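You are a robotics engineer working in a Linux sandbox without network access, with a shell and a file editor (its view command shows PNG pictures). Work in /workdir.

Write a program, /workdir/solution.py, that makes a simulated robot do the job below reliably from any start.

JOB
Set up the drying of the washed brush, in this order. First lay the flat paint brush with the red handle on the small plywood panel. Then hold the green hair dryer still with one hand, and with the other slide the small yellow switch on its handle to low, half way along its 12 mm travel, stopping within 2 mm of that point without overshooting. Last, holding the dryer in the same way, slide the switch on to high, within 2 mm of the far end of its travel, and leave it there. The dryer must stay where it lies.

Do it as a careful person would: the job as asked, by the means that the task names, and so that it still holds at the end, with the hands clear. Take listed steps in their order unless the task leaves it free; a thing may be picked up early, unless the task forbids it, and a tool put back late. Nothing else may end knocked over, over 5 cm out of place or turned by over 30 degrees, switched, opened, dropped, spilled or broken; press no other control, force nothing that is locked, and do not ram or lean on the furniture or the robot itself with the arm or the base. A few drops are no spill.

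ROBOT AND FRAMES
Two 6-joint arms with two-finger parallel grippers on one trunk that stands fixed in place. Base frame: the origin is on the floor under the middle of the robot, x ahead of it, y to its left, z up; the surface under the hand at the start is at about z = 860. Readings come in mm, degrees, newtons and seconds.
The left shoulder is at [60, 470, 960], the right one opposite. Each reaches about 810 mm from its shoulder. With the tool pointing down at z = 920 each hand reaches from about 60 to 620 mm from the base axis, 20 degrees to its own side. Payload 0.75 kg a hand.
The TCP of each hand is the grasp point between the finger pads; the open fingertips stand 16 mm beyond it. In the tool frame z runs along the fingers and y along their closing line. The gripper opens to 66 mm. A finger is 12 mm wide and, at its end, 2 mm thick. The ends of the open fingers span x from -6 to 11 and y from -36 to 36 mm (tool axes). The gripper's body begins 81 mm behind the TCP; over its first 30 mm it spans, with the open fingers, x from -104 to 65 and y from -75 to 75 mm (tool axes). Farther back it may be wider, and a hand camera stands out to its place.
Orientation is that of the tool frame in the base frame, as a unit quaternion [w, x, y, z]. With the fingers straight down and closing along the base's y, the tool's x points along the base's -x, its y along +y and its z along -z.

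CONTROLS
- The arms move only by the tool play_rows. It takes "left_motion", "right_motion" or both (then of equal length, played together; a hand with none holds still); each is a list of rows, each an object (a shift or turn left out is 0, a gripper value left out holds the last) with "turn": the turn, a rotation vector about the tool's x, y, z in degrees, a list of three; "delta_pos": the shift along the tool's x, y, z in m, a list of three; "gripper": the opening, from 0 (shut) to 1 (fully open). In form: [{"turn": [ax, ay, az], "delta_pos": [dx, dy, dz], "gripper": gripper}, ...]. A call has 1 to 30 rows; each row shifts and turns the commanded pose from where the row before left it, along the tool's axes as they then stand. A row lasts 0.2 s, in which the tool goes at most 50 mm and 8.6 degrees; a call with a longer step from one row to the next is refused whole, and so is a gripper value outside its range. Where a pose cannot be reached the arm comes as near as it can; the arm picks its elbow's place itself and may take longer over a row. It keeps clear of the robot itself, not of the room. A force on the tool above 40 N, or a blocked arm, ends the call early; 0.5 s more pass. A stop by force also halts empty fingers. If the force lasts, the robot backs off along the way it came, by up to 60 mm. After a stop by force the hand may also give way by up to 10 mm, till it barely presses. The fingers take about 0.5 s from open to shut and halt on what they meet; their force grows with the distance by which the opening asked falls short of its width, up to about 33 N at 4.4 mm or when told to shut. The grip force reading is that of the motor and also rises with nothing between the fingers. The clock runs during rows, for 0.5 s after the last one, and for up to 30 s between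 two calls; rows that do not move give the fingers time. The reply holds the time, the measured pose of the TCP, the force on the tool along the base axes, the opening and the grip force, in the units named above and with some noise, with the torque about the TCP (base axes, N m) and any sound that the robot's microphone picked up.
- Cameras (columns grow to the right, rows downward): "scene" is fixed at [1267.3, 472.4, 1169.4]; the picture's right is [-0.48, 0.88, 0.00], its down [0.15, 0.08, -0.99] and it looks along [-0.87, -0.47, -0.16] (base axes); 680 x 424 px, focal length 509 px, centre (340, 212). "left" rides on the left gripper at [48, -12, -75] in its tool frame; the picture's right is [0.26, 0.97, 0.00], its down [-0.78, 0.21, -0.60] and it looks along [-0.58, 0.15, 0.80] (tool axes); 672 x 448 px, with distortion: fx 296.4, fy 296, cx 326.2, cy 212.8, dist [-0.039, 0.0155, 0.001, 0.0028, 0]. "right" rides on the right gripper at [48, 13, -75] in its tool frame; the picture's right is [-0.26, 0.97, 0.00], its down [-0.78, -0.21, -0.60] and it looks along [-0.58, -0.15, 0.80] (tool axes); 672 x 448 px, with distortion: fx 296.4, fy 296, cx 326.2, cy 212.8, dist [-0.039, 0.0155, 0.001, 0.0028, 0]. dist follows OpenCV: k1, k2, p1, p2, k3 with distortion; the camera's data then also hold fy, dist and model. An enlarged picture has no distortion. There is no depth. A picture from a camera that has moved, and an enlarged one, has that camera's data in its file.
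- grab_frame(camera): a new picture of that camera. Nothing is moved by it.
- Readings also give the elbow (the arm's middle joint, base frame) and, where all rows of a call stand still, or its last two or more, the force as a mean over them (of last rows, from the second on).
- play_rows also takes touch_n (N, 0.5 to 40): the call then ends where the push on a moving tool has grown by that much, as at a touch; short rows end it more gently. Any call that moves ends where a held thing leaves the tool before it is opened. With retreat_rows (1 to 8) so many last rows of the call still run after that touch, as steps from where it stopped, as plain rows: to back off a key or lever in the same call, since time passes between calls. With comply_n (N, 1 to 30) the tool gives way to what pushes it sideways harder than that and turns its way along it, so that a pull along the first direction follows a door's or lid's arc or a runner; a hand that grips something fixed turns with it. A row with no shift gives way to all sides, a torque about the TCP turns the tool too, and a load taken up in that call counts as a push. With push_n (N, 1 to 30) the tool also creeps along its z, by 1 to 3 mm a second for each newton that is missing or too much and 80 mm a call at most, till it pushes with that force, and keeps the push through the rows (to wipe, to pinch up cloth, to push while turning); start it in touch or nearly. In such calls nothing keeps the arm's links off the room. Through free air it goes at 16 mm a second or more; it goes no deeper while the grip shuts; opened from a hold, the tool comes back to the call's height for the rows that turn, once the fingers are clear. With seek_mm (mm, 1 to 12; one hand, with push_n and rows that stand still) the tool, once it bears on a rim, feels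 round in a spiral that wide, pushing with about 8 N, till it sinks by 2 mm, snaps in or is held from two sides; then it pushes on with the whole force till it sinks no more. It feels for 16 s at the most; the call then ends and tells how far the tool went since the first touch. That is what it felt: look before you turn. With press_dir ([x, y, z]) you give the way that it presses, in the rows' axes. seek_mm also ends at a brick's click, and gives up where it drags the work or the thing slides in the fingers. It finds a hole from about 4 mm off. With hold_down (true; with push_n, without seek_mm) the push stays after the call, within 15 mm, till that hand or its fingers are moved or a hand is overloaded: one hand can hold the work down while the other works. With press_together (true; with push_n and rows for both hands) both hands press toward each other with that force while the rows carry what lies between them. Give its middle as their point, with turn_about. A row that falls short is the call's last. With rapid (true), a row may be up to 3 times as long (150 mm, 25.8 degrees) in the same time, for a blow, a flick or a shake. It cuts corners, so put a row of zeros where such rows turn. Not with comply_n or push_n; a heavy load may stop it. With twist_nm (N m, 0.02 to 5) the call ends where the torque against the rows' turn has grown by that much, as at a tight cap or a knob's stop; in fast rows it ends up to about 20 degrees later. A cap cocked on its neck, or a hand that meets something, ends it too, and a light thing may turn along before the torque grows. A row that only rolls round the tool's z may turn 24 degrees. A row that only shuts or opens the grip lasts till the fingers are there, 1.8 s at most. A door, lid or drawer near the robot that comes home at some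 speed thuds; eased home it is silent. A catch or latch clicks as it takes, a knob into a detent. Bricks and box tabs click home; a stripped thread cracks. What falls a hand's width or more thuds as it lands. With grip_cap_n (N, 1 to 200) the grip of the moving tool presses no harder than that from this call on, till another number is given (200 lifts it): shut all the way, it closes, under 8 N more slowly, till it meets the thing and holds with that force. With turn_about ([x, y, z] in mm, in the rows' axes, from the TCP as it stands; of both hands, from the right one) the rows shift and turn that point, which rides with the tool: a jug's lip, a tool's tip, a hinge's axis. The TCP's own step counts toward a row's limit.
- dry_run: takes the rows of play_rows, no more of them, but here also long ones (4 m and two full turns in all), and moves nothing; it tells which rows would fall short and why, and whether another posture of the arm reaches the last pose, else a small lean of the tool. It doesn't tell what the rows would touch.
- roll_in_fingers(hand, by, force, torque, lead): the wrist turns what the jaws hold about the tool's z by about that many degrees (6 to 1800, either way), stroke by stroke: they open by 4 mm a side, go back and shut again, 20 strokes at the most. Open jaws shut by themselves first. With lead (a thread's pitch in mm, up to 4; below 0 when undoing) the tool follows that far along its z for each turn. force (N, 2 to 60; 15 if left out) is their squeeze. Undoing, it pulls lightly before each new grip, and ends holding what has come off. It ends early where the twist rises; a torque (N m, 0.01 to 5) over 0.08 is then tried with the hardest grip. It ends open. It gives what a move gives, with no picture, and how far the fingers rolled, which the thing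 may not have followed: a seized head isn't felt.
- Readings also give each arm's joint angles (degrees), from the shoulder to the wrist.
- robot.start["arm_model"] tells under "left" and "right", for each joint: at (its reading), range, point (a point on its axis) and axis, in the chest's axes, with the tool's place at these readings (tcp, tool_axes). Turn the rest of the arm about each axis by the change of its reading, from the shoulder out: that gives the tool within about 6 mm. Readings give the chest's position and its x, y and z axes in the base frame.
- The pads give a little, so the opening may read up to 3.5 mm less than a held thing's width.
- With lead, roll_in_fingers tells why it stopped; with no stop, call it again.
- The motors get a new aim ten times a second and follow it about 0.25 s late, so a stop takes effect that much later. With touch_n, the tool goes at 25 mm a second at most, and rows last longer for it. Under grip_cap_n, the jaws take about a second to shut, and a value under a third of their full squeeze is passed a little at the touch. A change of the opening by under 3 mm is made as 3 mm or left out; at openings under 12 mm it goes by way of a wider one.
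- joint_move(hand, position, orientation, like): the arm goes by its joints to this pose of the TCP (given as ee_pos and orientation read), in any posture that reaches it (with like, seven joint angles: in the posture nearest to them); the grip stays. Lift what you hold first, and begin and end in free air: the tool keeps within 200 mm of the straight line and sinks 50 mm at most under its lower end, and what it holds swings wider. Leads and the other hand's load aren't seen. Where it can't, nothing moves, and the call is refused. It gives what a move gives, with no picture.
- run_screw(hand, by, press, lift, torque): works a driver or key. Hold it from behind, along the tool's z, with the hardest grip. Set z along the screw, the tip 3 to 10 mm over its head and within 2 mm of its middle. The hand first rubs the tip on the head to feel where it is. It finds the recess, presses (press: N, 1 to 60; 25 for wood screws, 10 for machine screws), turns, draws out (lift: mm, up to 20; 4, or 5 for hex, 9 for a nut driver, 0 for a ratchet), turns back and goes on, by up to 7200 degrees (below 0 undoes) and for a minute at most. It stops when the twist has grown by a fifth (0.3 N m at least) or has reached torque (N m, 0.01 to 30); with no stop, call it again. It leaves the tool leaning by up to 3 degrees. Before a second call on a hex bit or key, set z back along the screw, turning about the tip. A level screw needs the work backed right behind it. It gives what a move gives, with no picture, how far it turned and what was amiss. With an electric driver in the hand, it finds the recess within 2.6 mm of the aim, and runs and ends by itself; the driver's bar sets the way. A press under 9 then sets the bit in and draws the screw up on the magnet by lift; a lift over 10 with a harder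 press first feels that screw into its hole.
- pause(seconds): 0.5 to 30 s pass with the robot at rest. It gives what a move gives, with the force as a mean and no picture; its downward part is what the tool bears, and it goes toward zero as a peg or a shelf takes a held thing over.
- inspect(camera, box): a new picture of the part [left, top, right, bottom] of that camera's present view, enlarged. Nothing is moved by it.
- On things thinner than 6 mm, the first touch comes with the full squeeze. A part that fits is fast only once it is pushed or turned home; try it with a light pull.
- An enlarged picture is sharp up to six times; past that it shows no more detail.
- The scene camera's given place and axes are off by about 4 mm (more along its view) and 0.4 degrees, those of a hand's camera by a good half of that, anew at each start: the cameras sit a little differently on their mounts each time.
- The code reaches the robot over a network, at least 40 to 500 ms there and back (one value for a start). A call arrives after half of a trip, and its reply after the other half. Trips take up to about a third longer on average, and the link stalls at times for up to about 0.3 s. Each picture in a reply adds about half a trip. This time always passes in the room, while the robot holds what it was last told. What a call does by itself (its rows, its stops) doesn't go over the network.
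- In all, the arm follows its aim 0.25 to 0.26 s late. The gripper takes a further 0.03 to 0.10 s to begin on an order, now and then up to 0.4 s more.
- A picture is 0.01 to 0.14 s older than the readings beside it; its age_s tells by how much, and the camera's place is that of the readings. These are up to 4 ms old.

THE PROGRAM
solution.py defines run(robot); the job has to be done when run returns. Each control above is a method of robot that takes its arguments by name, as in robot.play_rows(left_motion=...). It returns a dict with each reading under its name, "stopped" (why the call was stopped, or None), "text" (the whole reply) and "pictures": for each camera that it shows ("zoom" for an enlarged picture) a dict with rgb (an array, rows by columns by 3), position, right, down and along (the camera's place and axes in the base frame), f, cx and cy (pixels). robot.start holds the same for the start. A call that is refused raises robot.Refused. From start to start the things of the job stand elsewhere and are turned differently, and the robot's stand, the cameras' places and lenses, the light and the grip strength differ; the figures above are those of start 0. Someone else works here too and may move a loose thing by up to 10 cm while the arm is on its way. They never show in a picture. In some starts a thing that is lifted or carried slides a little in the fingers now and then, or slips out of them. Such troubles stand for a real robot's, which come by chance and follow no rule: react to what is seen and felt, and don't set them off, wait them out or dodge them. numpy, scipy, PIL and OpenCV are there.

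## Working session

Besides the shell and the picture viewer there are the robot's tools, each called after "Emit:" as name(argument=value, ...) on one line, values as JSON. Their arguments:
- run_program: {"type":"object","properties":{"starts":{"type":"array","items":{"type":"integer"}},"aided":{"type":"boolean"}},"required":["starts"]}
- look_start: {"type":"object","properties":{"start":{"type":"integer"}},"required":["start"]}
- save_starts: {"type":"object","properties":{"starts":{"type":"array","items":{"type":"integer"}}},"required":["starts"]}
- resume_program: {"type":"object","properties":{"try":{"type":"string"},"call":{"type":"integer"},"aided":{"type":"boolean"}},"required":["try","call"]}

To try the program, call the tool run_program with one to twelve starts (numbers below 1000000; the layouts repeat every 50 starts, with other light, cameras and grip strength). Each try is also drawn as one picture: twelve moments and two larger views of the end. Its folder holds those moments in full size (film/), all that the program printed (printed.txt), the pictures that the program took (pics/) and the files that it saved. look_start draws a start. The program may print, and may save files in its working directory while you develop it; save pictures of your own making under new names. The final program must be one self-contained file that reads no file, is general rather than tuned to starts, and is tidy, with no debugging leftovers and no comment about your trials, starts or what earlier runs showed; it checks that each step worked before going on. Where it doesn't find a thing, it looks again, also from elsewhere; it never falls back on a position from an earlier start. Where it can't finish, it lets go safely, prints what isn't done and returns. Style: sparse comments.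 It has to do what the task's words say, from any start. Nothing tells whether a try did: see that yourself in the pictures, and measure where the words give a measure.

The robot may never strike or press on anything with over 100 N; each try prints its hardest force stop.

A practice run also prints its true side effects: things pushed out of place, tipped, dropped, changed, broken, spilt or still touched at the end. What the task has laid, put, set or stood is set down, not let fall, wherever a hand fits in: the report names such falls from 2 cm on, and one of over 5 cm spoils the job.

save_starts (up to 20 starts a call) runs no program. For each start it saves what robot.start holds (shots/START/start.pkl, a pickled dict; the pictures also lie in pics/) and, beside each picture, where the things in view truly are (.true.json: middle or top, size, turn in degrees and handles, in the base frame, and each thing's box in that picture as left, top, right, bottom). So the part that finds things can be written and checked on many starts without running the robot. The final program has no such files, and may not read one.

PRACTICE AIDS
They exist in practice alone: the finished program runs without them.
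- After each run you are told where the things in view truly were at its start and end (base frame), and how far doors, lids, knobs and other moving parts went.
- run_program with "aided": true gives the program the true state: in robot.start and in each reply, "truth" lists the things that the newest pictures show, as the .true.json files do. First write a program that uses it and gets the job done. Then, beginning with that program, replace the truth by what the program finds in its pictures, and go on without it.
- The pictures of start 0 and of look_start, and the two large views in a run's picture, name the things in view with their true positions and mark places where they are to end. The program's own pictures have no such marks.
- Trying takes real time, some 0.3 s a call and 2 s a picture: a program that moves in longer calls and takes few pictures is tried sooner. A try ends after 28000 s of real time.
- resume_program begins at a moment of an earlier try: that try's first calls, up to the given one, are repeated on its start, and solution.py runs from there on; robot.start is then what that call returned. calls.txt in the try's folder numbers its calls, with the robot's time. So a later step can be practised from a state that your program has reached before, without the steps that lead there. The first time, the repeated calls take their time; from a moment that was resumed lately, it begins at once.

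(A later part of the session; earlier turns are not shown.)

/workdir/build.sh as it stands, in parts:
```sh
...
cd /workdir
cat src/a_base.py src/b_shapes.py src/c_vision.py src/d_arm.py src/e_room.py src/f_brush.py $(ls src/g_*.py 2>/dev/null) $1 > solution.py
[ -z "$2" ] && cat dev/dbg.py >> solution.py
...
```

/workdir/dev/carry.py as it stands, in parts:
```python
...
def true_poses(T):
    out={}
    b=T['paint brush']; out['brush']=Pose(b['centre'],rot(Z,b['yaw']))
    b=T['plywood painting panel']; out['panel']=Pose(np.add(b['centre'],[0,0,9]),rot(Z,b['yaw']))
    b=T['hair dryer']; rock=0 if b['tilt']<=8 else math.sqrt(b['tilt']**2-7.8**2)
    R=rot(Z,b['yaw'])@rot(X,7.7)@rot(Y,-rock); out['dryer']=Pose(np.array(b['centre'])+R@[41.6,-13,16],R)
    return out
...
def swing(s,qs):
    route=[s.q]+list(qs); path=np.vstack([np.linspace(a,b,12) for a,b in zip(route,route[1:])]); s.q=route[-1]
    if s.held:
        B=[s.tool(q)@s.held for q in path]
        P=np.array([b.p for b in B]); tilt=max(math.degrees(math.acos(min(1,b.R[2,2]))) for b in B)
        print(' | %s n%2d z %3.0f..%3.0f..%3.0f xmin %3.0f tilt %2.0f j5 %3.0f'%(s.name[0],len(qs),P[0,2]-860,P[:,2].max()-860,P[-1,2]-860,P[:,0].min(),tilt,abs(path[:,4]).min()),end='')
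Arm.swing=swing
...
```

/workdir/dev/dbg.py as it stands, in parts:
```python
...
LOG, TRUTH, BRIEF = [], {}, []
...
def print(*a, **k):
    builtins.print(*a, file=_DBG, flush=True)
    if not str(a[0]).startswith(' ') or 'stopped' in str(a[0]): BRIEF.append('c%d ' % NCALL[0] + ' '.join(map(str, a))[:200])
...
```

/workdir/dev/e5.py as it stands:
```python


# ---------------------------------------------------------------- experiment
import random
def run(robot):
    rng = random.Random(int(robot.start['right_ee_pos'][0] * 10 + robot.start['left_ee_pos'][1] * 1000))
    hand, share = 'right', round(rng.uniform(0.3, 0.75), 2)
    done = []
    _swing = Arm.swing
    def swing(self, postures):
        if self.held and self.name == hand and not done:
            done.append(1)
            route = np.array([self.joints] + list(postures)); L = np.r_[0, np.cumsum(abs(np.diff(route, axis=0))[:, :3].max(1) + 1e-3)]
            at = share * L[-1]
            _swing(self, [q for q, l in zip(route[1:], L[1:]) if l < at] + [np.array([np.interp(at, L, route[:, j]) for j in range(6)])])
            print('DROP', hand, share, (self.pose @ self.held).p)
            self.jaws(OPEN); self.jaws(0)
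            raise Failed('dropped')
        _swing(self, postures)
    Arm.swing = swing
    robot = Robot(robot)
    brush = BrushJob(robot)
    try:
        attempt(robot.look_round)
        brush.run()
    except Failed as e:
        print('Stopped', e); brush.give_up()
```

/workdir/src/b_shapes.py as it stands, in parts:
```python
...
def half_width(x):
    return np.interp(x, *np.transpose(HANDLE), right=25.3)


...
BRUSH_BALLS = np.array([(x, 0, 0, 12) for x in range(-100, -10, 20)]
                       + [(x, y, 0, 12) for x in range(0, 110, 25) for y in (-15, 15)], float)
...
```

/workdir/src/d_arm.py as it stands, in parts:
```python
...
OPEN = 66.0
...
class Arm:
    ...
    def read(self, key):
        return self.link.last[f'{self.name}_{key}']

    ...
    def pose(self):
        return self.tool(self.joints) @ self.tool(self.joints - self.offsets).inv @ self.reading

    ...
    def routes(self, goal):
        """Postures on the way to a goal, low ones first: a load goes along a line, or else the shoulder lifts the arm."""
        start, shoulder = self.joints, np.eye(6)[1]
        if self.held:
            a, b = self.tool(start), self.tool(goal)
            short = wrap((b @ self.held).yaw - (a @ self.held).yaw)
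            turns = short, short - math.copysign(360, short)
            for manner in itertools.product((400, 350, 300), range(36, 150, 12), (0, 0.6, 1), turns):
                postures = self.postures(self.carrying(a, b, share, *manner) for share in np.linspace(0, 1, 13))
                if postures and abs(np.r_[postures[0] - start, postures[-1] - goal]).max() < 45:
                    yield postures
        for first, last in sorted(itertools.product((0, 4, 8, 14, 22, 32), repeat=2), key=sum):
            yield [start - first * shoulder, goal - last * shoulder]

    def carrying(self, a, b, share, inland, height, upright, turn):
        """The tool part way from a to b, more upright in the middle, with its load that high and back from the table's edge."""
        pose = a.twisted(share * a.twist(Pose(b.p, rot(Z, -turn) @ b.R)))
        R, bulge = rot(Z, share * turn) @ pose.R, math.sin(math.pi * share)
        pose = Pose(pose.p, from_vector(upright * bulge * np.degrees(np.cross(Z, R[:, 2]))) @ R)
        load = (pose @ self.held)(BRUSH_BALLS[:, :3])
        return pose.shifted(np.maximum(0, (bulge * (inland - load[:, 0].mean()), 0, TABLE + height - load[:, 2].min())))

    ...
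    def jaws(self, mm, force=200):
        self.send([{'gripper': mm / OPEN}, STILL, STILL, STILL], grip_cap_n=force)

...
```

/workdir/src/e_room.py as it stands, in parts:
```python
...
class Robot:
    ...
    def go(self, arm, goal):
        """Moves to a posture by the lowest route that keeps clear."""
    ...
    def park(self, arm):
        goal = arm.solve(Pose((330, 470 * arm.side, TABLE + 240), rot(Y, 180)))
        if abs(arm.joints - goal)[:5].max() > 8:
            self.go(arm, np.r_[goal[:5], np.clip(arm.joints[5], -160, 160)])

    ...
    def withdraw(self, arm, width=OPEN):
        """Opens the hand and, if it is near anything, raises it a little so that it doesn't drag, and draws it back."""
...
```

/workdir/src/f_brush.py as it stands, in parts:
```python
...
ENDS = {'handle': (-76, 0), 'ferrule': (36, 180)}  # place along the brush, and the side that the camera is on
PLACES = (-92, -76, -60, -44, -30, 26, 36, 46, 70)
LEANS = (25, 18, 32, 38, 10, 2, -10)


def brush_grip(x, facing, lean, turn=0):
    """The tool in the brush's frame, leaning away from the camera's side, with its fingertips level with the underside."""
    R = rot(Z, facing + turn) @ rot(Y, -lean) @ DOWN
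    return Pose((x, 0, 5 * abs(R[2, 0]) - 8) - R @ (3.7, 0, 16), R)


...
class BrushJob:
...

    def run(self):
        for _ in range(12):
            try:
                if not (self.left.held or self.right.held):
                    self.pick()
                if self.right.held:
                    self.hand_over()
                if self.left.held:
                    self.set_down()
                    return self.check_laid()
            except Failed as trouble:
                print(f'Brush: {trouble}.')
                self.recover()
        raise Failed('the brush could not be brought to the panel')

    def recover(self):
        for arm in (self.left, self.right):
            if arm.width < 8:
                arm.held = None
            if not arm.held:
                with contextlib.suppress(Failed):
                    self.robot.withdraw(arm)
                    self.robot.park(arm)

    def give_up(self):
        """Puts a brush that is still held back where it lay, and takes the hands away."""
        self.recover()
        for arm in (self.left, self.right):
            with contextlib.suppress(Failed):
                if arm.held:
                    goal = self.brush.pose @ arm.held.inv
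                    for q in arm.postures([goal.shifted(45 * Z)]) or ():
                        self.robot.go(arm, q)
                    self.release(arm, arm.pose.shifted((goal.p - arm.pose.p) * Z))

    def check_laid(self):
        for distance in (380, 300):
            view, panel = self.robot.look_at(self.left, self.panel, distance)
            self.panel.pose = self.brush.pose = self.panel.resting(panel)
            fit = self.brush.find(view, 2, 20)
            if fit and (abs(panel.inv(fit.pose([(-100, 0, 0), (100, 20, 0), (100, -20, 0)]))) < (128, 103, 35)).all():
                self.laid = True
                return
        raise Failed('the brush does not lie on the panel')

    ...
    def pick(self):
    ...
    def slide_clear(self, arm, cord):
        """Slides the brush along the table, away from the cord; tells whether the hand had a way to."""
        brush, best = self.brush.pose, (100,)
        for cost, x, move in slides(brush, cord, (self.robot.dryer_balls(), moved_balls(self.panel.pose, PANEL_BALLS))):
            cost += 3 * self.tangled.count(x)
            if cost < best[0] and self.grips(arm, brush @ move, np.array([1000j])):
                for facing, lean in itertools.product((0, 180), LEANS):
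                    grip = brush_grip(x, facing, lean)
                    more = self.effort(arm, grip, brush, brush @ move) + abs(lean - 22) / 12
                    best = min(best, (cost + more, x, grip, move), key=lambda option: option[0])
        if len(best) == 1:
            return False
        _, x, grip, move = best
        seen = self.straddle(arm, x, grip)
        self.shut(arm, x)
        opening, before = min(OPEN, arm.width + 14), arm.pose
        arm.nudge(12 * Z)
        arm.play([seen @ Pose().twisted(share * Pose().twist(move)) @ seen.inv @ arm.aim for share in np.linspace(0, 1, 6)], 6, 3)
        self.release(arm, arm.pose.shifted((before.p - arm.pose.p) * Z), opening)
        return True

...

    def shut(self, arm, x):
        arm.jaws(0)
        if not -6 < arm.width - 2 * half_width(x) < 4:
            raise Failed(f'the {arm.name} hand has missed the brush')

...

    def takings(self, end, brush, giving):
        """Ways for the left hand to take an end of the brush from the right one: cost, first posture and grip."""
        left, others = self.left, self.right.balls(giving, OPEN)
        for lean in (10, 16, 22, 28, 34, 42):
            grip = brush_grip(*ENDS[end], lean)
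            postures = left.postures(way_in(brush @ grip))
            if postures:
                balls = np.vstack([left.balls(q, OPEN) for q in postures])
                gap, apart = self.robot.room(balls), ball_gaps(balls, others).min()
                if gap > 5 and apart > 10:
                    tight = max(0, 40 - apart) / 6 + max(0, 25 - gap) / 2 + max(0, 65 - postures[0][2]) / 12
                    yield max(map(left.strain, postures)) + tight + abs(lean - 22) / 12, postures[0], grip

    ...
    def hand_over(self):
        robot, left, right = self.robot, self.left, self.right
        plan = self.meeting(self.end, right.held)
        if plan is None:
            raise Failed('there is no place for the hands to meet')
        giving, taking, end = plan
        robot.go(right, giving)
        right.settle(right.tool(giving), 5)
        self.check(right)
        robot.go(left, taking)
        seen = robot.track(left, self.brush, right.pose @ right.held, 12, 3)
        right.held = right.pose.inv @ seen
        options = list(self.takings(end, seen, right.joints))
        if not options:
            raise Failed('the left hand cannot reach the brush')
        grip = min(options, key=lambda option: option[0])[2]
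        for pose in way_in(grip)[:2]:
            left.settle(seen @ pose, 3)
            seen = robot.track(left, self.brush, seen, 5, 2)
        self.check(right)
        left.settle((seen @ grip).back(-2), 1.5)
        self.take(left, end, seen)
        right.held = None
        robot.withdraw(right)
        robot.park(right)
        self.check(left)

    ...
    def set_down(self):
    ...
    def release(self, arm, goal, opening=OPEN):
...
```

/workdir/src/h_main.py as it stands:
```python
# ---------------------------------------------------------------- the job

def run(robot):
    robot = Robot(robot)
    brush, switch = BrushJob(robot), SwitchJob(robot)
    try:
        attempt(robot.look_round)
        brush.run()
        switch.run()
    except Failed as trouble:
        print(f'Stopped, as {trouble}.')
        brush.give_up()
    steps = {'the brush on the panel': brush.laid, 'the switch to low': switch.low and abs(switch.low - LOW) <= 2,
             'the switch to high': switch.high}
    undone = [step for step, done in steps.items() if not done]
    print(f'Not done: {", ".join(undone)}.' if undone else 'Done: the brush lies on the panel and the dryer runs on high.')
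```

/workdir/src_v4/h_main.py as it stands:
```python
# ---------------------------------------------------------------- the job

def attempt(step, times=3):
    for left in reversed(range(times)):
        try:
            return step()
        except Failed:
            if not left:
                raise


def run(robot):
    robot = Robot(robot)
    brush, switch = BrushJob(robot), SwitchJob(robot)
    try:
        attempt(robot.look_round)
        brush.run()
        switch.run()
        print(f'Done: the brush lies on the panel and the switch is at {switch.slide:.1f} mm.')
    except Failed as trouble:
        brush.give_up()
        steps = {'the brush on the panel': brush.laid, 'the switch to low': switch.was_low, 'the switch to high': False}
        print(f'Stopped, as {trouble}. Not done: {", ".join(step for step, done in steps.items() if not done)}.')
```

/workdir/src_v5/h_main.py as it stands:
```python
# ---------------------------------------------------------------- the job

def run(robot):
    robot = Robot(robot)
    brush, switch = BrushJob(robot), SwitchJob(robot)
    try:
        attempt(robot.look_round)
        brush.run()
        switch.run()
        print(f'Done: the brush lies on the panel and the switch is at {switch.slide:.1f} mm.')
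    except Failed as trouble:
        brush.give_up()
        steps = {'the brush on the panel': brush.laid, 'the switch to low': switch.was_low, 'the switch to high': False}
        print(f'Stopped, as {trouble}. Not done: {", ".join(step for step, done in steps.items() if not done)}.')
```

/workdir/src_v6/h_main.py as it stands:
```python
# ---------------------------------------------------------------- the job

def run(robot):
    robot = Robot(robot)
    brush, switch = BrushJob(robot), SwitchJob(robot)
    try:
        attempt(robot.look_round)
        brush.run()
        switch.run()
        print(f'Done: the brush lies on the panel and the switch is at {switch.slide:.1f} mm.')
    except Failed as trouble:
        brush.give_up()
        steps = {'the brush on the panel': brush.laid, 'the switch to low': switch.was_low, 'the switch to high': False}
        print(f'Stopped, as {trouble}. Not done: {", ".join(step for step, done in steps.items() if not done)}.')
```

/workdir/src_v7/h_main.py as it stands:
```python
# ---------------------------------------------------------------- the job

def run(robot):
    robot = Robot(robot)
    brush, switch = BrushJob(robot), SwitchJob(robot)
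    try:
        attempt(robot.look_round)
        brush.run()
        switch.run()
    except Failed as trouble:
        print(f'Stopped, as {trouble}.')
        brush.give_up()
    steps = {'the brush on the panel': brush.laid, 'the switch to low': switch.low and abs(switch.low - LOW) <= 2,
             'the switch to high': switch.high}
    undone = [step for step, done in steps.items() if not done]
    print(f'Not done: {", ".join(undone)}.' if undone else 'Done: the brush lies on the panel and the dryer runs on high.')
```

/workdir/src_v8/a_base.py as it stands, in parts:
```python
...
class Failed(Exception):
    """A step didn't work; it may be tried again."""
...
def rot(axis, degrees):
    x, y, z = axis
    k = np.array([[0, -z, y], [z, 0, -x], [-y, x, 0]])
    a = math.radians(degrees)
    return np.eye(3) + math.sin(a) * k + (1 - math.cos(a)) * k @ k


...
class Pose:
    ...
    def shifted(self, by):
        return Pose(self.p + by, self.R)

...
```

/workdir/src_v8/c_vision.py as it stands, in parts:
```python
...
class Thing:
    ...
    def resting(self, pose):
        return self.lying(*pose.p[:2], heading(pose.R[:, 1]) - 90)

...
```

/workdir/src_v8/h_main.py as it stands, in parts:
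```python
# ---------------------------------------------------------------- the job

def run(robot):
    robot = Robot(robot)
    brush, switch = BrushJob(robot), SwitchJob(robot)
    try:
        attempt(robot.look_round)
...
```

View /workdir/runs/039_start34/film.png

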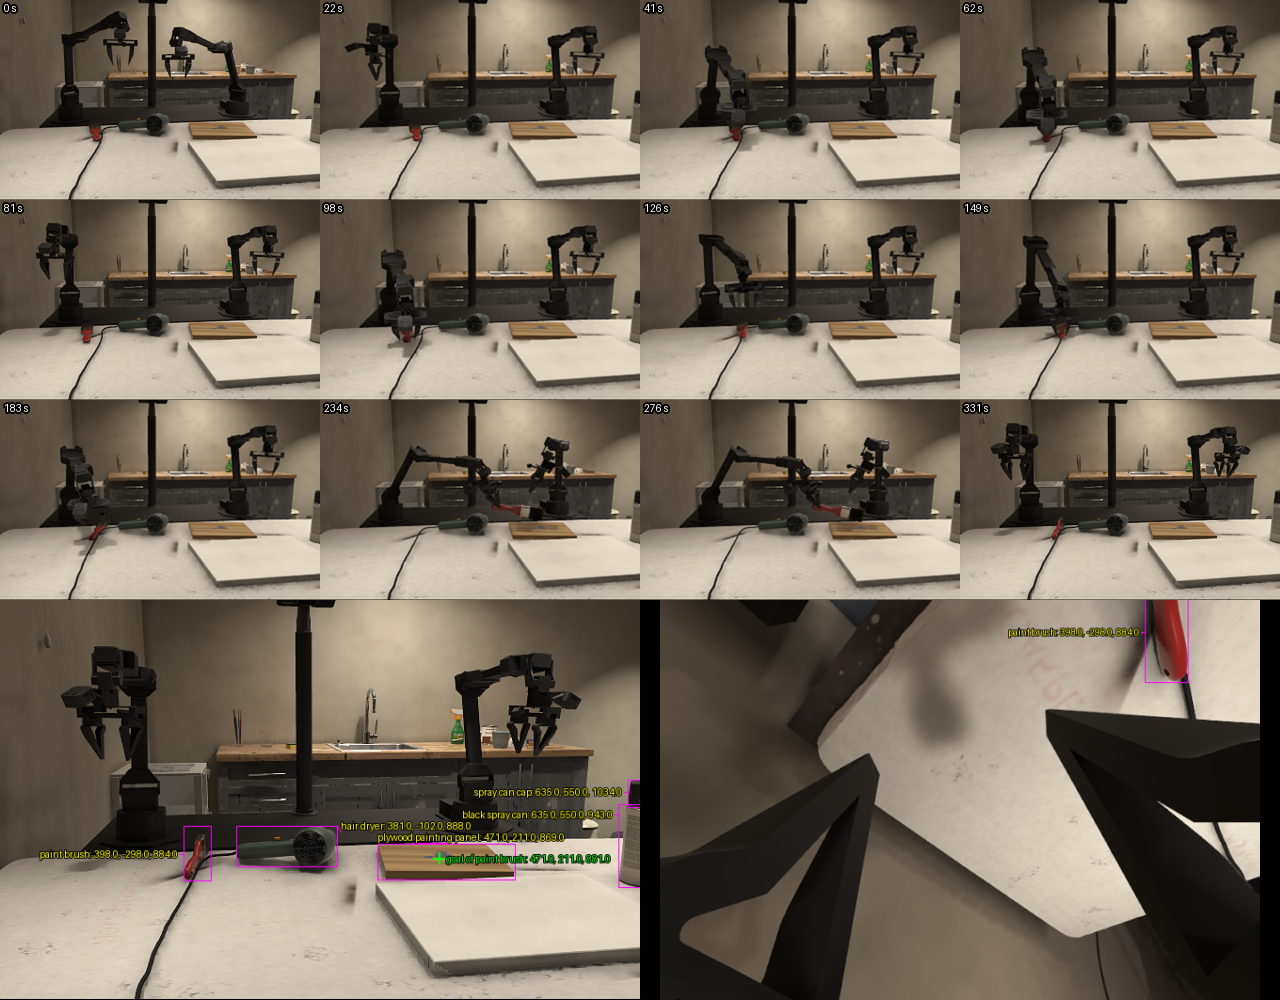

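```bash
cd /workdir; grep -n -A75 "^DROP" runs/039_start34/dbg.txt | cut -c1-200; grep -n -B8 -A6 "^DROP" runs/039_start9/dbg.txt | cut -c1-200
```

```text
56:DROP right 0.32 [ 407.8 -221.3  975.1]
57- jaws c93-94 0.0s right (66.0,) w 66.0 F 0.1
58- jaws c94-95 0.0s right (0,) w 0.0 F 21.7
59-Brush: dropped.
60- jaws c95-96 0.0s right (66.0,) w 66.0 F 0.0
61- go c96-97 0.0s right [  0.  -16.6  99.8  -0.   96.8  43.3] miss [-2.4 -1.1  3.7] w 66.0
62-  f020 c98 find brush [ 350.  -287.2  869.3] -175.2 up [ 0.  -0.2] err [-52.   -3.2  -5.7   0.2   0.    0.8] {'red': (34, 0.87), 'bristle': (2, 0.08)}
63- go c98-99 0.0s right [ 37.7 -15.9  87.1   0.  108.8   5.4] miss [1.5 2.5 0.5] w 66.0
64-  f021 c100 find brush [ 393.6 -278.1  870. ] -173.6 up [ 0.2 -0.3] err [-8.4  5.9 -5.   0.3  0.3  2.4] {'red': (96, 0.97), 'bristle': (60, 0.95)}
65-  f022 cord gap 5.6 {-92: 13, -76: 37, -60: 61, -44: 85, -30: 106, 26: 190, 36: 205, 46: 220, 70: 256}
66-  slides [(np.float64(0.6), -76, array([ 3., 20.]), -15), (np.float64(0.6), -60, array([ 3., 20.]), -15), (np.float64(0.6), -44, array([ 3., 20.]), -15)]
67-  straddle -76 [-0.4  0.  -0.9]
68- go c100-101 0.0s right [  31.8    2.6  108.1  -13.7   47.4 -147.1] miss [ 0.3 -1.7 -6.5] w 66.0
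69- settle c101-102 0.0s right miss [-0.1 -0.8 -1.1 -0.3 -0.1 -0.1] lag [-0.1  2.2  6.4]
70-  f023 c103 fit brush [ 404.2 -288.3  871.1] -174.8 up [-0.1 -0.7] err [ 2.2 -4.3 -3.9  0.7 -0.   1.2] {'red': (146, 0.91), 'bristle': (31, 0.51)}
71- settle c103-106 0.0s right miss [-0.4 -0.1  0.5 -0.5  0.5 -0.2] lag [0.5 2.8 5.4]
72-  f024 c107 fit brush [ 405.8 -288.8  873.6] -174.6 up [-0.3 -0.3] err [ 3.8 -4.8 -1.4  0.3 -0.3  1.4] {'red': (169, 0.94), 'bristle': (2, 0.18)}
73-  f025 cord gap 980.1 {-92: 986, -76: 985, -60: 986, -44: 989, -30: 990, 26: 975, 36: 975, 46: 975, 70: 975}
74- jaws c108-109 0.0s right (np.float64(50.30927835051546),) w 49.9 F 0.1
75- settle c109-111 0.0s right miss [ 0.9  0.9  0.5 -0.1 -0.1  0.1] lag [-2.6 -1.3  1.1]
76- lower c111-126 0.0s right True tip [ 481.6 -280.7  862.4] F [-1.9, 1.2, 15.2]
77- jaws c127-128 0.0s right (0,) w 29.3 F 29.2
78- lower c130-145 0.0s right True tip [ 483.3 -319.7  862.6] F [-4.3, -0.2, 29.6]
79- jaws c146-147 0.0s right (43.3,) w 42.7 F 0.0
80- go c149-150 0.0s right [   0.   -16.6   99.8   -0.    96.8 -128.8] miss [-0.2 -0.7  7.4] w 43.1
81- jaws c150-151 0.0s right (66.0,) w 66.0 F 0.1
82- slide_clear c100-151 3.3s (None, True)
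83-  f026 c152 find brush [ 355.2 -302.4  866.5] 171.7 up [ 0.7 -0.2] err [-48.8  -3.4  -6.5   0.3   0.7   2.7] {'red': (41, 0.87), 'bristle': (3, 0.12)}
84- go c152-153 0.0s right [   9.4  -18.8   92.     5.1   92.7 -139.4] miss [-0.1  2.4  7. ] w 66.0
85-  f027 c154 find brush [ 397.5 -295.   875.4] 172.2 up [ 4.6 -3. ] err [-6.5  4.   2.4  3.7  4.   3.1] {'red': (125, 0.93), 'bristle': (38, 0.62)}
86-  f028 cord gap 980.1 {-92: 986, -76: 985, -60: 986, -44: 989, -30: 990, 26: 975, 36: 975, 46: 975, 70: 975}
87-  straddle -76 [ 0.3 -0.  -1. ]
88- go c154-155 0.0s right [ 15.1  36.1  56.6  11.8 106.9  24. ] miss [ 0.6  0.9 -1.9] w 66.0
89- settle c155-155 0.0s right miss [ 0.6  0.9 -1.9 -0.4 -0.1  0.1] lag [-0.6 -0.9  1.9]
90-  f029 c156 fit brush [ 404.2 -300.5  880.5] 171.3 up [ 4.5 -2.9] err [ 0.2 -1.5  7.5  3.7  3.9  2.2] {'red': (149, 0.96)}
91- settle c156-159 0.0s right miss [ 0.7 -0.9  0.7 -0.2  0.  -0.2] lag [0.2 3.8 5.7]
92-  f030 c160 fit brush [ 405.7 -301.4  877.2] 170.8 up [ 4.9 -3.2] err [ 1.7 -2.4  4.2  4.1  4.3  1.7] {'red': (130, 0.94)}
93-  f031 cord gap 2.4 {-92: 1, -76: 20, -60: 44, -44: 68, -30: 89, 26: 173, 36: 188, 46: 203, 70: 239}
94- jaws c161-162 0.0s right (np.float64(48.10489938768153),) w 48.0 F 0.0
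95- settle c162-163 0.0s right miss [ 0.3  0.2 -2.2  0.3  0.1 -0.4] lag [0.2 2.6 5.8]
96- lower c163-174 0.0s right True tip [ 479.3 -313.3  866.2] F [-3.5, -1.8, 12.6]
97-  f032 cord gap 2.3 {-92: 1, -76: 3, -60: 13, -44: 32, -30: 53, 26: 137, 36: 152, 46: 167, 70: 203}
98- jaws c176-177 0.0s right (0,) w 30.4 F 29.2
99- take c176-177 0.0s (None, 'right handle in hand [-75.4   0.3  -4.5]', 'true', array([ 75.5, -14.4,  -6.8]))
100- go c178-179 0.3s right [ 55.2  40.6  51.1  10.4  73.3 143.6] miss [-0.8 -1.  17.5] w 29.7
101- settle c179-181 0.0s right miss [ 0.3  0.   1.2 -0.2  0.   0.1] lag [  0.4   1.1 -19.6]
102- go c181-182 0.0s left [ -35.3    4.    91.6  -18.7   72.2 -121.4] miss [ 2.3 -4.8 -2.7] w 66.0
103-  f033 c183 fit brush [372.1 114.7 904.2] 88.1 up [-8.5 -2.1] err [ -3.9  -7.3 -11.8  -8.6  -1.7   2.3] {'red': (80, 0.72), 'bristle': (43, 0.72)}
104-Brush: the left hand cannot reach the brush.
105- go c183-184 0.0s left [   0.   -16.6   99.8   -0.    96.8 -120.8] miss [-3.2 -0.4  4. ] w 66.0
106- go c184-185 0.0s right [ 53.9  35.6  57.8  10.5  61.6 159.7] miss [ 1.9 -2.2 21. ] w 14.3
107- settle c185-186 0.0s right miss [-0.5 -0.4  3.   0.2 -0.1 -0. ] lag [ -1.    2.1 -19.8]
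108- go c186-187 0.0s left [-29.3  21.1  67.5 -21.7  87.9 -99.1] miss [ 1.9 -4.1 -3.1] w 66.0
109-  f034 c188 fit brush [411.2 128.6 928. ] 78.7 up [-0.2  0.6] err [-10.8   4.6 -17.   -0.    0.6   7.7] {'red': (24, 0.23), 'bristle': (15, 0.25)}
110-Brush: the brush is not where the left hand saw it.
111- go c188-189 0.0s left [  0.  -16.6  99.8  -0.   96.8 -99.2] miss [-2.7 -0.1  4.1] w 66.0
112- go c189-190 0.0s right [ 53.9  35.6  57.8  10.5  61.6 159.7] miss [-0.2  0.6  1. ] w 14.3
113- settle c190-190 0.0s right miss [-0.2  0.6  1.   0.3 -0.   0.1] lag [ 0.2 -0.6 -1. ]
114- go c190-191 0.0s left [-29.3  21.1  67.5 -21.7  87.9 -99.1] miss [ 0.8 -4.3 -1.6] w 66.0
115-  f035 c192 fit brush [424.  130.2 921. ] 71.0 up [-1.4 -0.3] err [  2.    6.2 -26.   -1.4   0.2   0. ] {'red': (29, 0.27), 'bristle': (2, 0.03)}
116-Brush: the brush is not where the left hand saw it.
117- go c192-193 0.0s left [  0.  -16.6  99.8  -0.   96.8 -98.6] miss [-3.  0.  5.] w 66.0
118- go c193-194 0.0s right [ 53.9  35.6  57.8  10.5  61.6 159.7] miss [-0.3 -0.4  0.2] w 14.3
119- settle c194-194 0.0s right miss [-0.3 -0.4  0.2  0.2 -0.1  0. ] lag [ 0.3  0.4 -0.2]
120- go c194-195 0.0s left [-29.3  21.1  67.5 -21.7  87.9 -99.1] miss [ 1.2 -3.  -1.5] w 66.0
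121-  f036 c196 fit brush [410.6 127.6 934. ] 78.6 up [-0.   0.4] err [-11.4   2.6 -12.    0.1   0.4   7.6] {'red': (23, 0.23), 'bristle': (14, 0.23)}
122-Brush: the brush is not where the left hand saw it.
123- go c196-197 0.0s left [  0.  -16.6  99.8  -0.   96.8 -98.7] miss [-3.6  0.3  5.2] w 66.0
124- go c197-198 0.0s right [ 53.9  35.6  57.8  10.5  61.6 159.7] miss [ 0.4 -0.5  1. ] w 14.1
125- settle c198-198 0.0s right miss [ 0.4 -0.5  1.   0.4 -0.2 -0.1] lag [-0.4  0.6 -1. ]
126- go c198-199 0.0s left [-29.3  21.1  67.5 -21.7  87.9 -99.1] miss [ 1.1 -3.5 -0.9] w 66.0
127-  f037 c200 fit brush [426.2 135.7 936.4] 71.5 up [-0.6 -0.1] err [ 5.2 10.7 -8.6 -0.6  0.1  0.5] {'red': (31, 0.28), 'bristle': (0, 0.0)}
128-Brush: the brush is not where the left hand saw it.
129- go c200-201 0.0s left [  0.  -16.6  99.8  -0.   96.8 -98.6] miss [-3.7  0.4  5.5] w 66.0
130- go c201-202 0.0s right [ 53.9  35.6  57.8  10.5  61.6 159.7] miss [ 0.2 -0.7  1. ] w 14.1
131- settle c202-202 0.0s right miss [ 0.2 -0.7  1.   0.6 -0.2 -0. ] lag [-0.2  0.8 -1. ]
44- settle c55-58 0.0s right miss [0.5 0.1 0.7 0.3 0.3 0.1] lag [0.7 1.2 0.2]
45-  f016 c59 fit brush [ 493.5 -522.7  871. ] 97.0 up [1. 0.] err [ 0.5 -3.7  3.   1.   0.1  2. ] {'red': (140, 1.0)}
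46-  f017 cord gap 980.1 {-92: 986, -76: 985, -60: 986, -44: 989, -30: 990, 26: 975, 36: 975, 46: 975, 70: 975}
47- jaws c60-61 0.0s right (np.float64(50.30927835051546),) w 50.6 F 0.1
48- settle c61-61 0.0s right miss [-0.2  2.2 -0.9 -0.3 -0.3 -0.1] lag [ 0.3  1.6 -1.7]
49- lower c61-72 0.0s right True tip [ 503.5 -598.1  866. ] F [1.9, -2.3, 12.5]
50- jaws c73-74 0.0s right (0,) w 30.0 F 32.6
51- take c73-74 0.0s (None, 'right handle in hand [-75.9  -0.8  -3.5]', 'true', array([ 10.5, -80. ,  -1.9]))
52:DROP right 0.72 [ 404.1 -184.6  948.4]
53- jaws c76-77 0.0s right (66.0,) w 66.0 F 0.2
54-   [sound] 78 ['heard: thud, thud']
55- jaws c77-78 0.0s right (0,) w 0.0 F 26.3
56-Brush: dropped.
57- jaws c78-79 0.0s right (66.0,) w 66.0 F 0.0
58- go c79-80 0.0s right [ -0.  -16.6  99.8   0.   96.8 109.4] miss [-1.2  0.2 10.4] w 66.0
```

```bash
cd /workdir; python3 - <<'E'
p='src/f_brush.py'; s=open(p).read()
old=s[s.index('    def run(self):'):s.index('    def check_laid(self):')]
new='''    def run(self):
        for count in range(12):
            try:
                if not (self.left.held or self.right.held):
                    self.pick()
                if self.right.held:
                    self.hand_over()
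                if self.left.held:
                    self.set_down()
                    return self.check_laid()
            except Failed as trouble:
                print(f'Brush: {trouble}.')
                self.recover(afresh=count % 4 == 3)
        raise Failed('the brush could not be brought to the panel')

    def recover(self, afresh):
        """Takes empty hands away; a held brush is put back if it has rolled on its edge, or to begin afresh."""
        for arm in (self.left, self.right):
            if arm.width < EMPTY:
                arm.held = None
        for arm in sorted((self.left, self.right), key=lambda arm: bool(arm.held)):
            with contextlib.suppress(Failed):
                if not arm.held:
                    self.robot.withdraw(arm)
                    self.robot.park(arm)
                elif afresh or arm.width < ON_EDGE:
                    self.put_back(arm)

    def put_back(self, arm):
        """Sets the brush down where it lay, or else on the panel; one on its edge aslant, so that it tips flat."""
        places = [self.brush.pose] + [self.panel.pose @ Pose(8 * Z, rot(Z, turn)) for turn in range(0, 360, 45)]
        for place, roll in itertools.product(places, (25, -25) if arm.width < ON_EDGE else (0,)):
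            goal = place @ Pose(0.6 * abs(roll) * Z, rot(X, roll)) @ arm.held.inv
            postures = arm.postures([goal.shifted(45 * Z), goal])
            if postures:
                self.robot.go(arm, postures[0])
                return self.release(arm, goal, min(OPEN, arm.width + 28))

'''
s=s.replace(old,new)
s=s.replace('''LEANS = (25, 18, 32, 38, 10, 2, -10)
''','''LEANS = (25, 18, 32, 38, 10, 2, -10)
EMPTY, ON_EDGE = 8, 18  # widths of the grip below which it holds nothing, or the brush by its flat faces
''')
old=s[s.index('    def shut(self, arm, x):'):s.index('    def takings(self')]
new='''    def shut(self, arm, x, seen):
        arm.jaws(0)
        if EMPTY < arm.width < ON_EDGE and not arm.other.held:
            arm.held = arm.pose.inv @ seen
            self.check(arm)
        if not -6 < arm.width - 2 * half_width(x) < 4:
            raise Failed(f'the {arm.name} hand has missed the brush')

    def take(self, arm, end, seen):
        self.shut(arm, ENDS[end][0], seen)
        self.end, arm.held = end, arm.pose.inv @ seen

    def check(self, arm):
        if arm.width < EMPTY:
            raise Failed(f'the brush has slipped out of the {arm.name} hand')
        if arm.width < ON_EDGE:
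            raise Failed(f'the brush is on its edge in the {arm.name} hand')

'''
s=s.replace(old,new)
s=s.replace("        self.shut(arm, x)\n","        self.shut(arm, x, seen)\n")
open(p,'w').write(s)
p='src/h_main.py'; s=open(p).read()
s=s.replace("brush.give_up()","brush.recover(afresh=True)"); open(p,'w').write(s)
for p in ('dev/e5.py','dev/e4.py'):
    s=open(p).read(); s=s.replace("brush.give_up()","brush.recover(True)"); open(p,'w').write(s)
p='src/d_arm.py'; s=open(p).read()
s=s.replace("itertools.product((400, 350, 300), range(36","itertools.product((380, 330, 280, 200), range(36").replace("load[:, 0].mean()","load[:, 0].min()"); open(p,'w').write(s)
p='dev/carry.py'; s=open(p).read()
s=s.replace("P[:,0].min(),tilt","min(b(BRUSH_BALLS[:,:3])[:,0].min() for b in B[len(B)//4:-len(B)//4]),tilt"); open(p,'w').write(s)
E
./build.sh src/h_main.py nodbg; python3 dev/carry.py; grep -n "" runs/039_start34/calls.txt | sed -n 182,188p | cut -c1-150
```

```text
1529 solution.py
 0 | r n14 z  46..145.. 65 xmin 395 tilt 15 j5  47 | l n14 z  65.. 84.. 71 xmin 369 tilt  0 j5  46  0.6s
 1 | r n13 z  46.. 89.. 50 xmin 317 tilt 24 j5  61 | l n14 z  50..129.. 71 xmin 278 tilt 27 j5  48  0.6s
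 2 | r n14 z  46..114.. 50 xmin 289 tilt 24 j5  34 | l n14 z  50..118.. 71 xmin 372 tilt 13 j5  44  0.7s
 3 | r n14 z  46..126.. 80 xmin 308 tilt 24 j5  40 | l n14 z  80.. 84.. 71 xmin 376 tilt  0 j5  47  0.7s
 4 | r n14 z  46..145.. 80 xmin 422 tilt 15 j5  49 | l n14 z  80.. 84.. 71 xmin 377 tilt  0 j5  43  0.6s
 5 | r n14 z  46..126.. 50 xmin 364 tilt 18 j5  65 | l n14 z  50.. 84.. 71 xmin 366 tilt  0 j5  53  0.5s
 6 | r n14 z  46..101.. 50 xmin 297 tilt 24 j5  50 | l n14 z  50..106.. 71 xmin 309 tilt 13 j5  55  2.5s
 7 | r n14 z  46..132.. 80 xmin 367 tilt  0 j5  40 | l n14 z  80.. 96.. 71 xmin 365 tilt  0 j5  68  0.7s
 8 | r n14 z  46.. 90.. 50 xmin 351 tilt 18 j5  57 | l n14 z  50.. 96.. 71 xmin 376 tilt  0 j5  55  0.4s
 9 | r n14 z  46.. 96.. 50 xmin 375 tilt  0 j5  38 | l n14 z  50.. 84.. 71 xmin 381 tilt  0 j5  33  0.5s
10 | r n14 z  46..109.. 50 xmin 375 tilt 15 j5  40 | l n14 z  50..121.. 71 xmin 377 tilt 21 j5  55  0.5s
11 | r n13 z  46..138..110 xmin 311 tilt 18 j5  71 | l n14 z 110..120.. 71 xmin 374 tilt  0 j5  60  1.0s
12 | r n14 z  46..145.. 65 xmin 392 tilt 15 j5  33 | l n14 z  65.. 84.. 71 xmin 347 tilt  0 j5  50  0.6s
13 | r n14 z  46..132.. 80 xmin 411 tilt  0 j5  61 | l n14 z  80.. 84.. 71 xmin 375 tilt  0 j5  48  0.7s
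14 | r n14 z  46..126.. 80 xmin 296 tilt 18 j5  72 | l n14 z  80..121.. 71 xmin 347 tilt 21 j5  51  1.0s
15 | r n14 z  46..145.. 50 xmin 369 tilt 15 j5  44 | l n14 z  50..121.. 71 xmin 335 tilt 21 j5  64  0.5s
16 | r n14 z  46..121.. 80 xmin 398 tilt  0 j5  69 | l n14 z  80.. 84.. 71 xmin 392 tilt  0 j5  49  0.7s
17 | r n14 z  46..109.. 80 xmin 354 tilt 15 j5  69 | l n14 z  80..108.. 71 xmin 362 tilt  0 j5  52  0.6s
18 | r n14 z  46..109.. 80 xmin 202 tilt 15 j5  41 | l n14 z  80.. 84.. 71 xmin 312 tilt  1 j5  45  1.5s
19 | r n14 z  46..133.. 80 xmin 421 tilt 15 j5  46 | l n14 z  80.. 84.. 71 xmin 368 tilt  0 j5  44  0.7s
21 | r n14 z  46..132.. 80 xmin 372 tilt  0 j5  72 | l n14 z  80..121.. 71 xmin 346 tilt 21 j5  45  0.8s
22 | r n14 z  46.. 96.. 50 xmin 364 tilt  0 j5  43 | l n 3 z  50..100.. 71 xmin 323 tilt  4 j5  66  1.8s
24 | r n14 z  46..137.. 80 xmin 274 tilt 24 j5  50 | l n14 z  80..106.. 71 xmin 375 tilt 13 j5  44  0.8s
27 | r n14 z  46..132.. 95 xmin 370 tilt  0 j5  74 | l n14 z  95..136.. 71 xmin 301 tilt 16 j5  39  1.1s
30 | r n14 z  46..114.. 80 xmin 279 tilt 18 j5  72 | l n14 z  80.. 84.. 71 xmin 404 tilt  0 j5  58  0.9s
31 | r n14 z  46..125.. 80 xmin 270 tilt 24 j5  46 | l n14 z  80.. 84.. 71 xmin 409 tilt  0 j5  62  0.8s
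32 | r n13 z  46.. 73.. 50 xmin 200 tilt 15 j5  58 | l n14 z  50..106.. 71 xmin 352 tilt 13 j5  51  2.9s
33 | r n14 z  46..125.. 50 xmin 315 tilt 24 j5  59 | l n 3 z  50..301.. 71 xmin 324 tilt 58 j5  43  3.5s
34 | r n14 z  46..138.. 80 xmin 317 tilt 18 j5  72 | l n14 z  80.. 84.. 71 xmin 400 tilt  0 j5  71  1.0s
37 | r n14 z  46..145.. 80 xmin 374 tilt 15 j5  35 | l n14 z  80.. 84.. 71 xmin 343 tilt  0 j5  56  0.6s
38 | r n14 z  46..137.. 50 xmin 357 tilt 24 j5  43 | l n14 z  50..106.. 71 xmin 269 tilt 13 j5  66  0.6s
182:182 212.6 s play_rows
183:183 212.7 s grab_frame
184:184 216.2 s play_rows
185:185 219.7 s play_rows
186:186 220.7 s play_rows
187:187 224.1 s play_rows
188:188 224.1 s grab_frame
```

```bash
cd /workdir; python3 - <<'E'
p='src/f_brush.py'; s=open(p).read()
s=s.replace('''        """Sets the brush down where it lay, or else on the panel; one on its edge aslant, so that it tips flat."""
        places = [self.brush.pose] + [self.panel.pose @ Pose(8 * Z, rot(Z, turn)) for turn in range(0, 360, 45)]
''','''        """Sets the brush down where it lay, on the panel or right below; one on its edge aslant, so that it tips flat."""
        on_panel = [self.panel.pose @ Pose(8 * Z, rot(Z, turn)) for turn in range(0, 360, 45)]
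        places = [self.brush.pose, *on_panel, self.brush.resting(arm.pose @ arm.held)]
''')
s=s.replace('''        robot, left, right = self.robot, self.left, self.right
        plan = ''','''        robot, left, right = self.robot, self.left, self.right
        self.check(right)
        plan = ''')
open(p,'w').write(s)
E
cat > dev/e6.py <<'E'
# ---------------------------------------------------------------- experiment: resume with the brush on edge in the right hand
def run(robot):
    class W:
        Refused = robot.Refused
        def __getattr__(self, k): return getattr(robot, k)
    w = W(); start = dict(robot.start); pics = {}; truth = []
    for cam in ('scene', 'left', 'right'):
        r = robot.grab_frame(camera=cam); pics[cam] = r['pictures'][cam]; truth += r.get('truth', [])
    start['pictures'] = pics; start['truth'] = truth; w.start = start
    R = Robot(w)
    T = true_poses(TRUTH)
    R.dryer.pose, R.panel.pose = T['dryer'], T['panel']
    R.brush.pose = Pose((397.5, -295, 875.4), rot(Z, 172.2))
    job = BrushJob(R); job.end = 'handle'
    R.right.held = brush_grip(-76, 0, 18).inv
    try: job.run()
    except Failed as e: print('Stopped', e); job.recover(True)
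E
./build.sh dev/e6.py
```

```text
1647 solution.py
```

Emit:
resume_program(try="039_start34", call=184, aided=true)

```text
start 34: the program ran to its end; ended at 421 s after 170 calls; force stops 0; side effects: none; picture: runs/040_start34/film.png
truly, at the start (base frame, mm): paint brush middle [411.0, -312.0, 868.0], turned -173.0 degrees; plywood painting panel middle [471.0, 211.0, 869.0], turned 80.0 degrees; hair dryer middle [379.0, -100.0, 888.0], turned -24.0 degrees; hair dryer switch middle [408.0, -130.0, 914.0], slid to -0.0 (shut 0.0, open 12.0); hair dryer impeller middle [455.0, -62.0, 906.0], turned to 0.3 degrees (shut 0.0, open 360.0)
truly, at the end (base frame, mm): paint brush middle [469.0, 219.0, 886.0], turned 67.0 degrees; plywood painting panel middle [475.0, 209.0, 869.0], turned 81.0 degrees; hair dryer middle [381.0, -102.0, 888.0], turned -21.0 degrees; hair dryer switch middle [411.0, -130.0, 913.0], slid to -0.0 (shut 0.0, open 12.0); spray can cap middle [635.0, 550.0, 1034.0], turned -80.0 degrees; black spray can middle [635.0, 550.0, 943.0], turned -80.0 degrees; hair dryer impeller middle [455.0, -60.0, 905.0], turned to 0.5 degrees (shut 0.0, open 360.0)
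truly, parts that move: hair dryer switch slides from 0 (shut) to 12 (open) mm: -0 at the start, -0 to -0 on the way, -0 at the end; hair dryer impeller turns from 0 (shut) to 360 (open) degrees: 0.3 at the start, 0.3 to 0.5 on the way, 0.5 at the end
c3 Brush: the brush is on its edge in the right hand. | g2 | g1 | x-30/22 | slid | g21 | x-76/50 | right handle | c108    [stopped] 108 stopped in row 25 (right hand): the held thing left the tool; the commanded pose is now th | c108 Brush: the right arm was stopped: stopped in row 25 (right hand): the held thing left the tool; the commanded pose is now the measured one. | x-76/50 | left handle | laid c167
```

```bash
cd /workdir; rm -rf src_v9; cp -r src src_v9; ./build.sh src/h_main.py
```

```text
1646 solution.py
```

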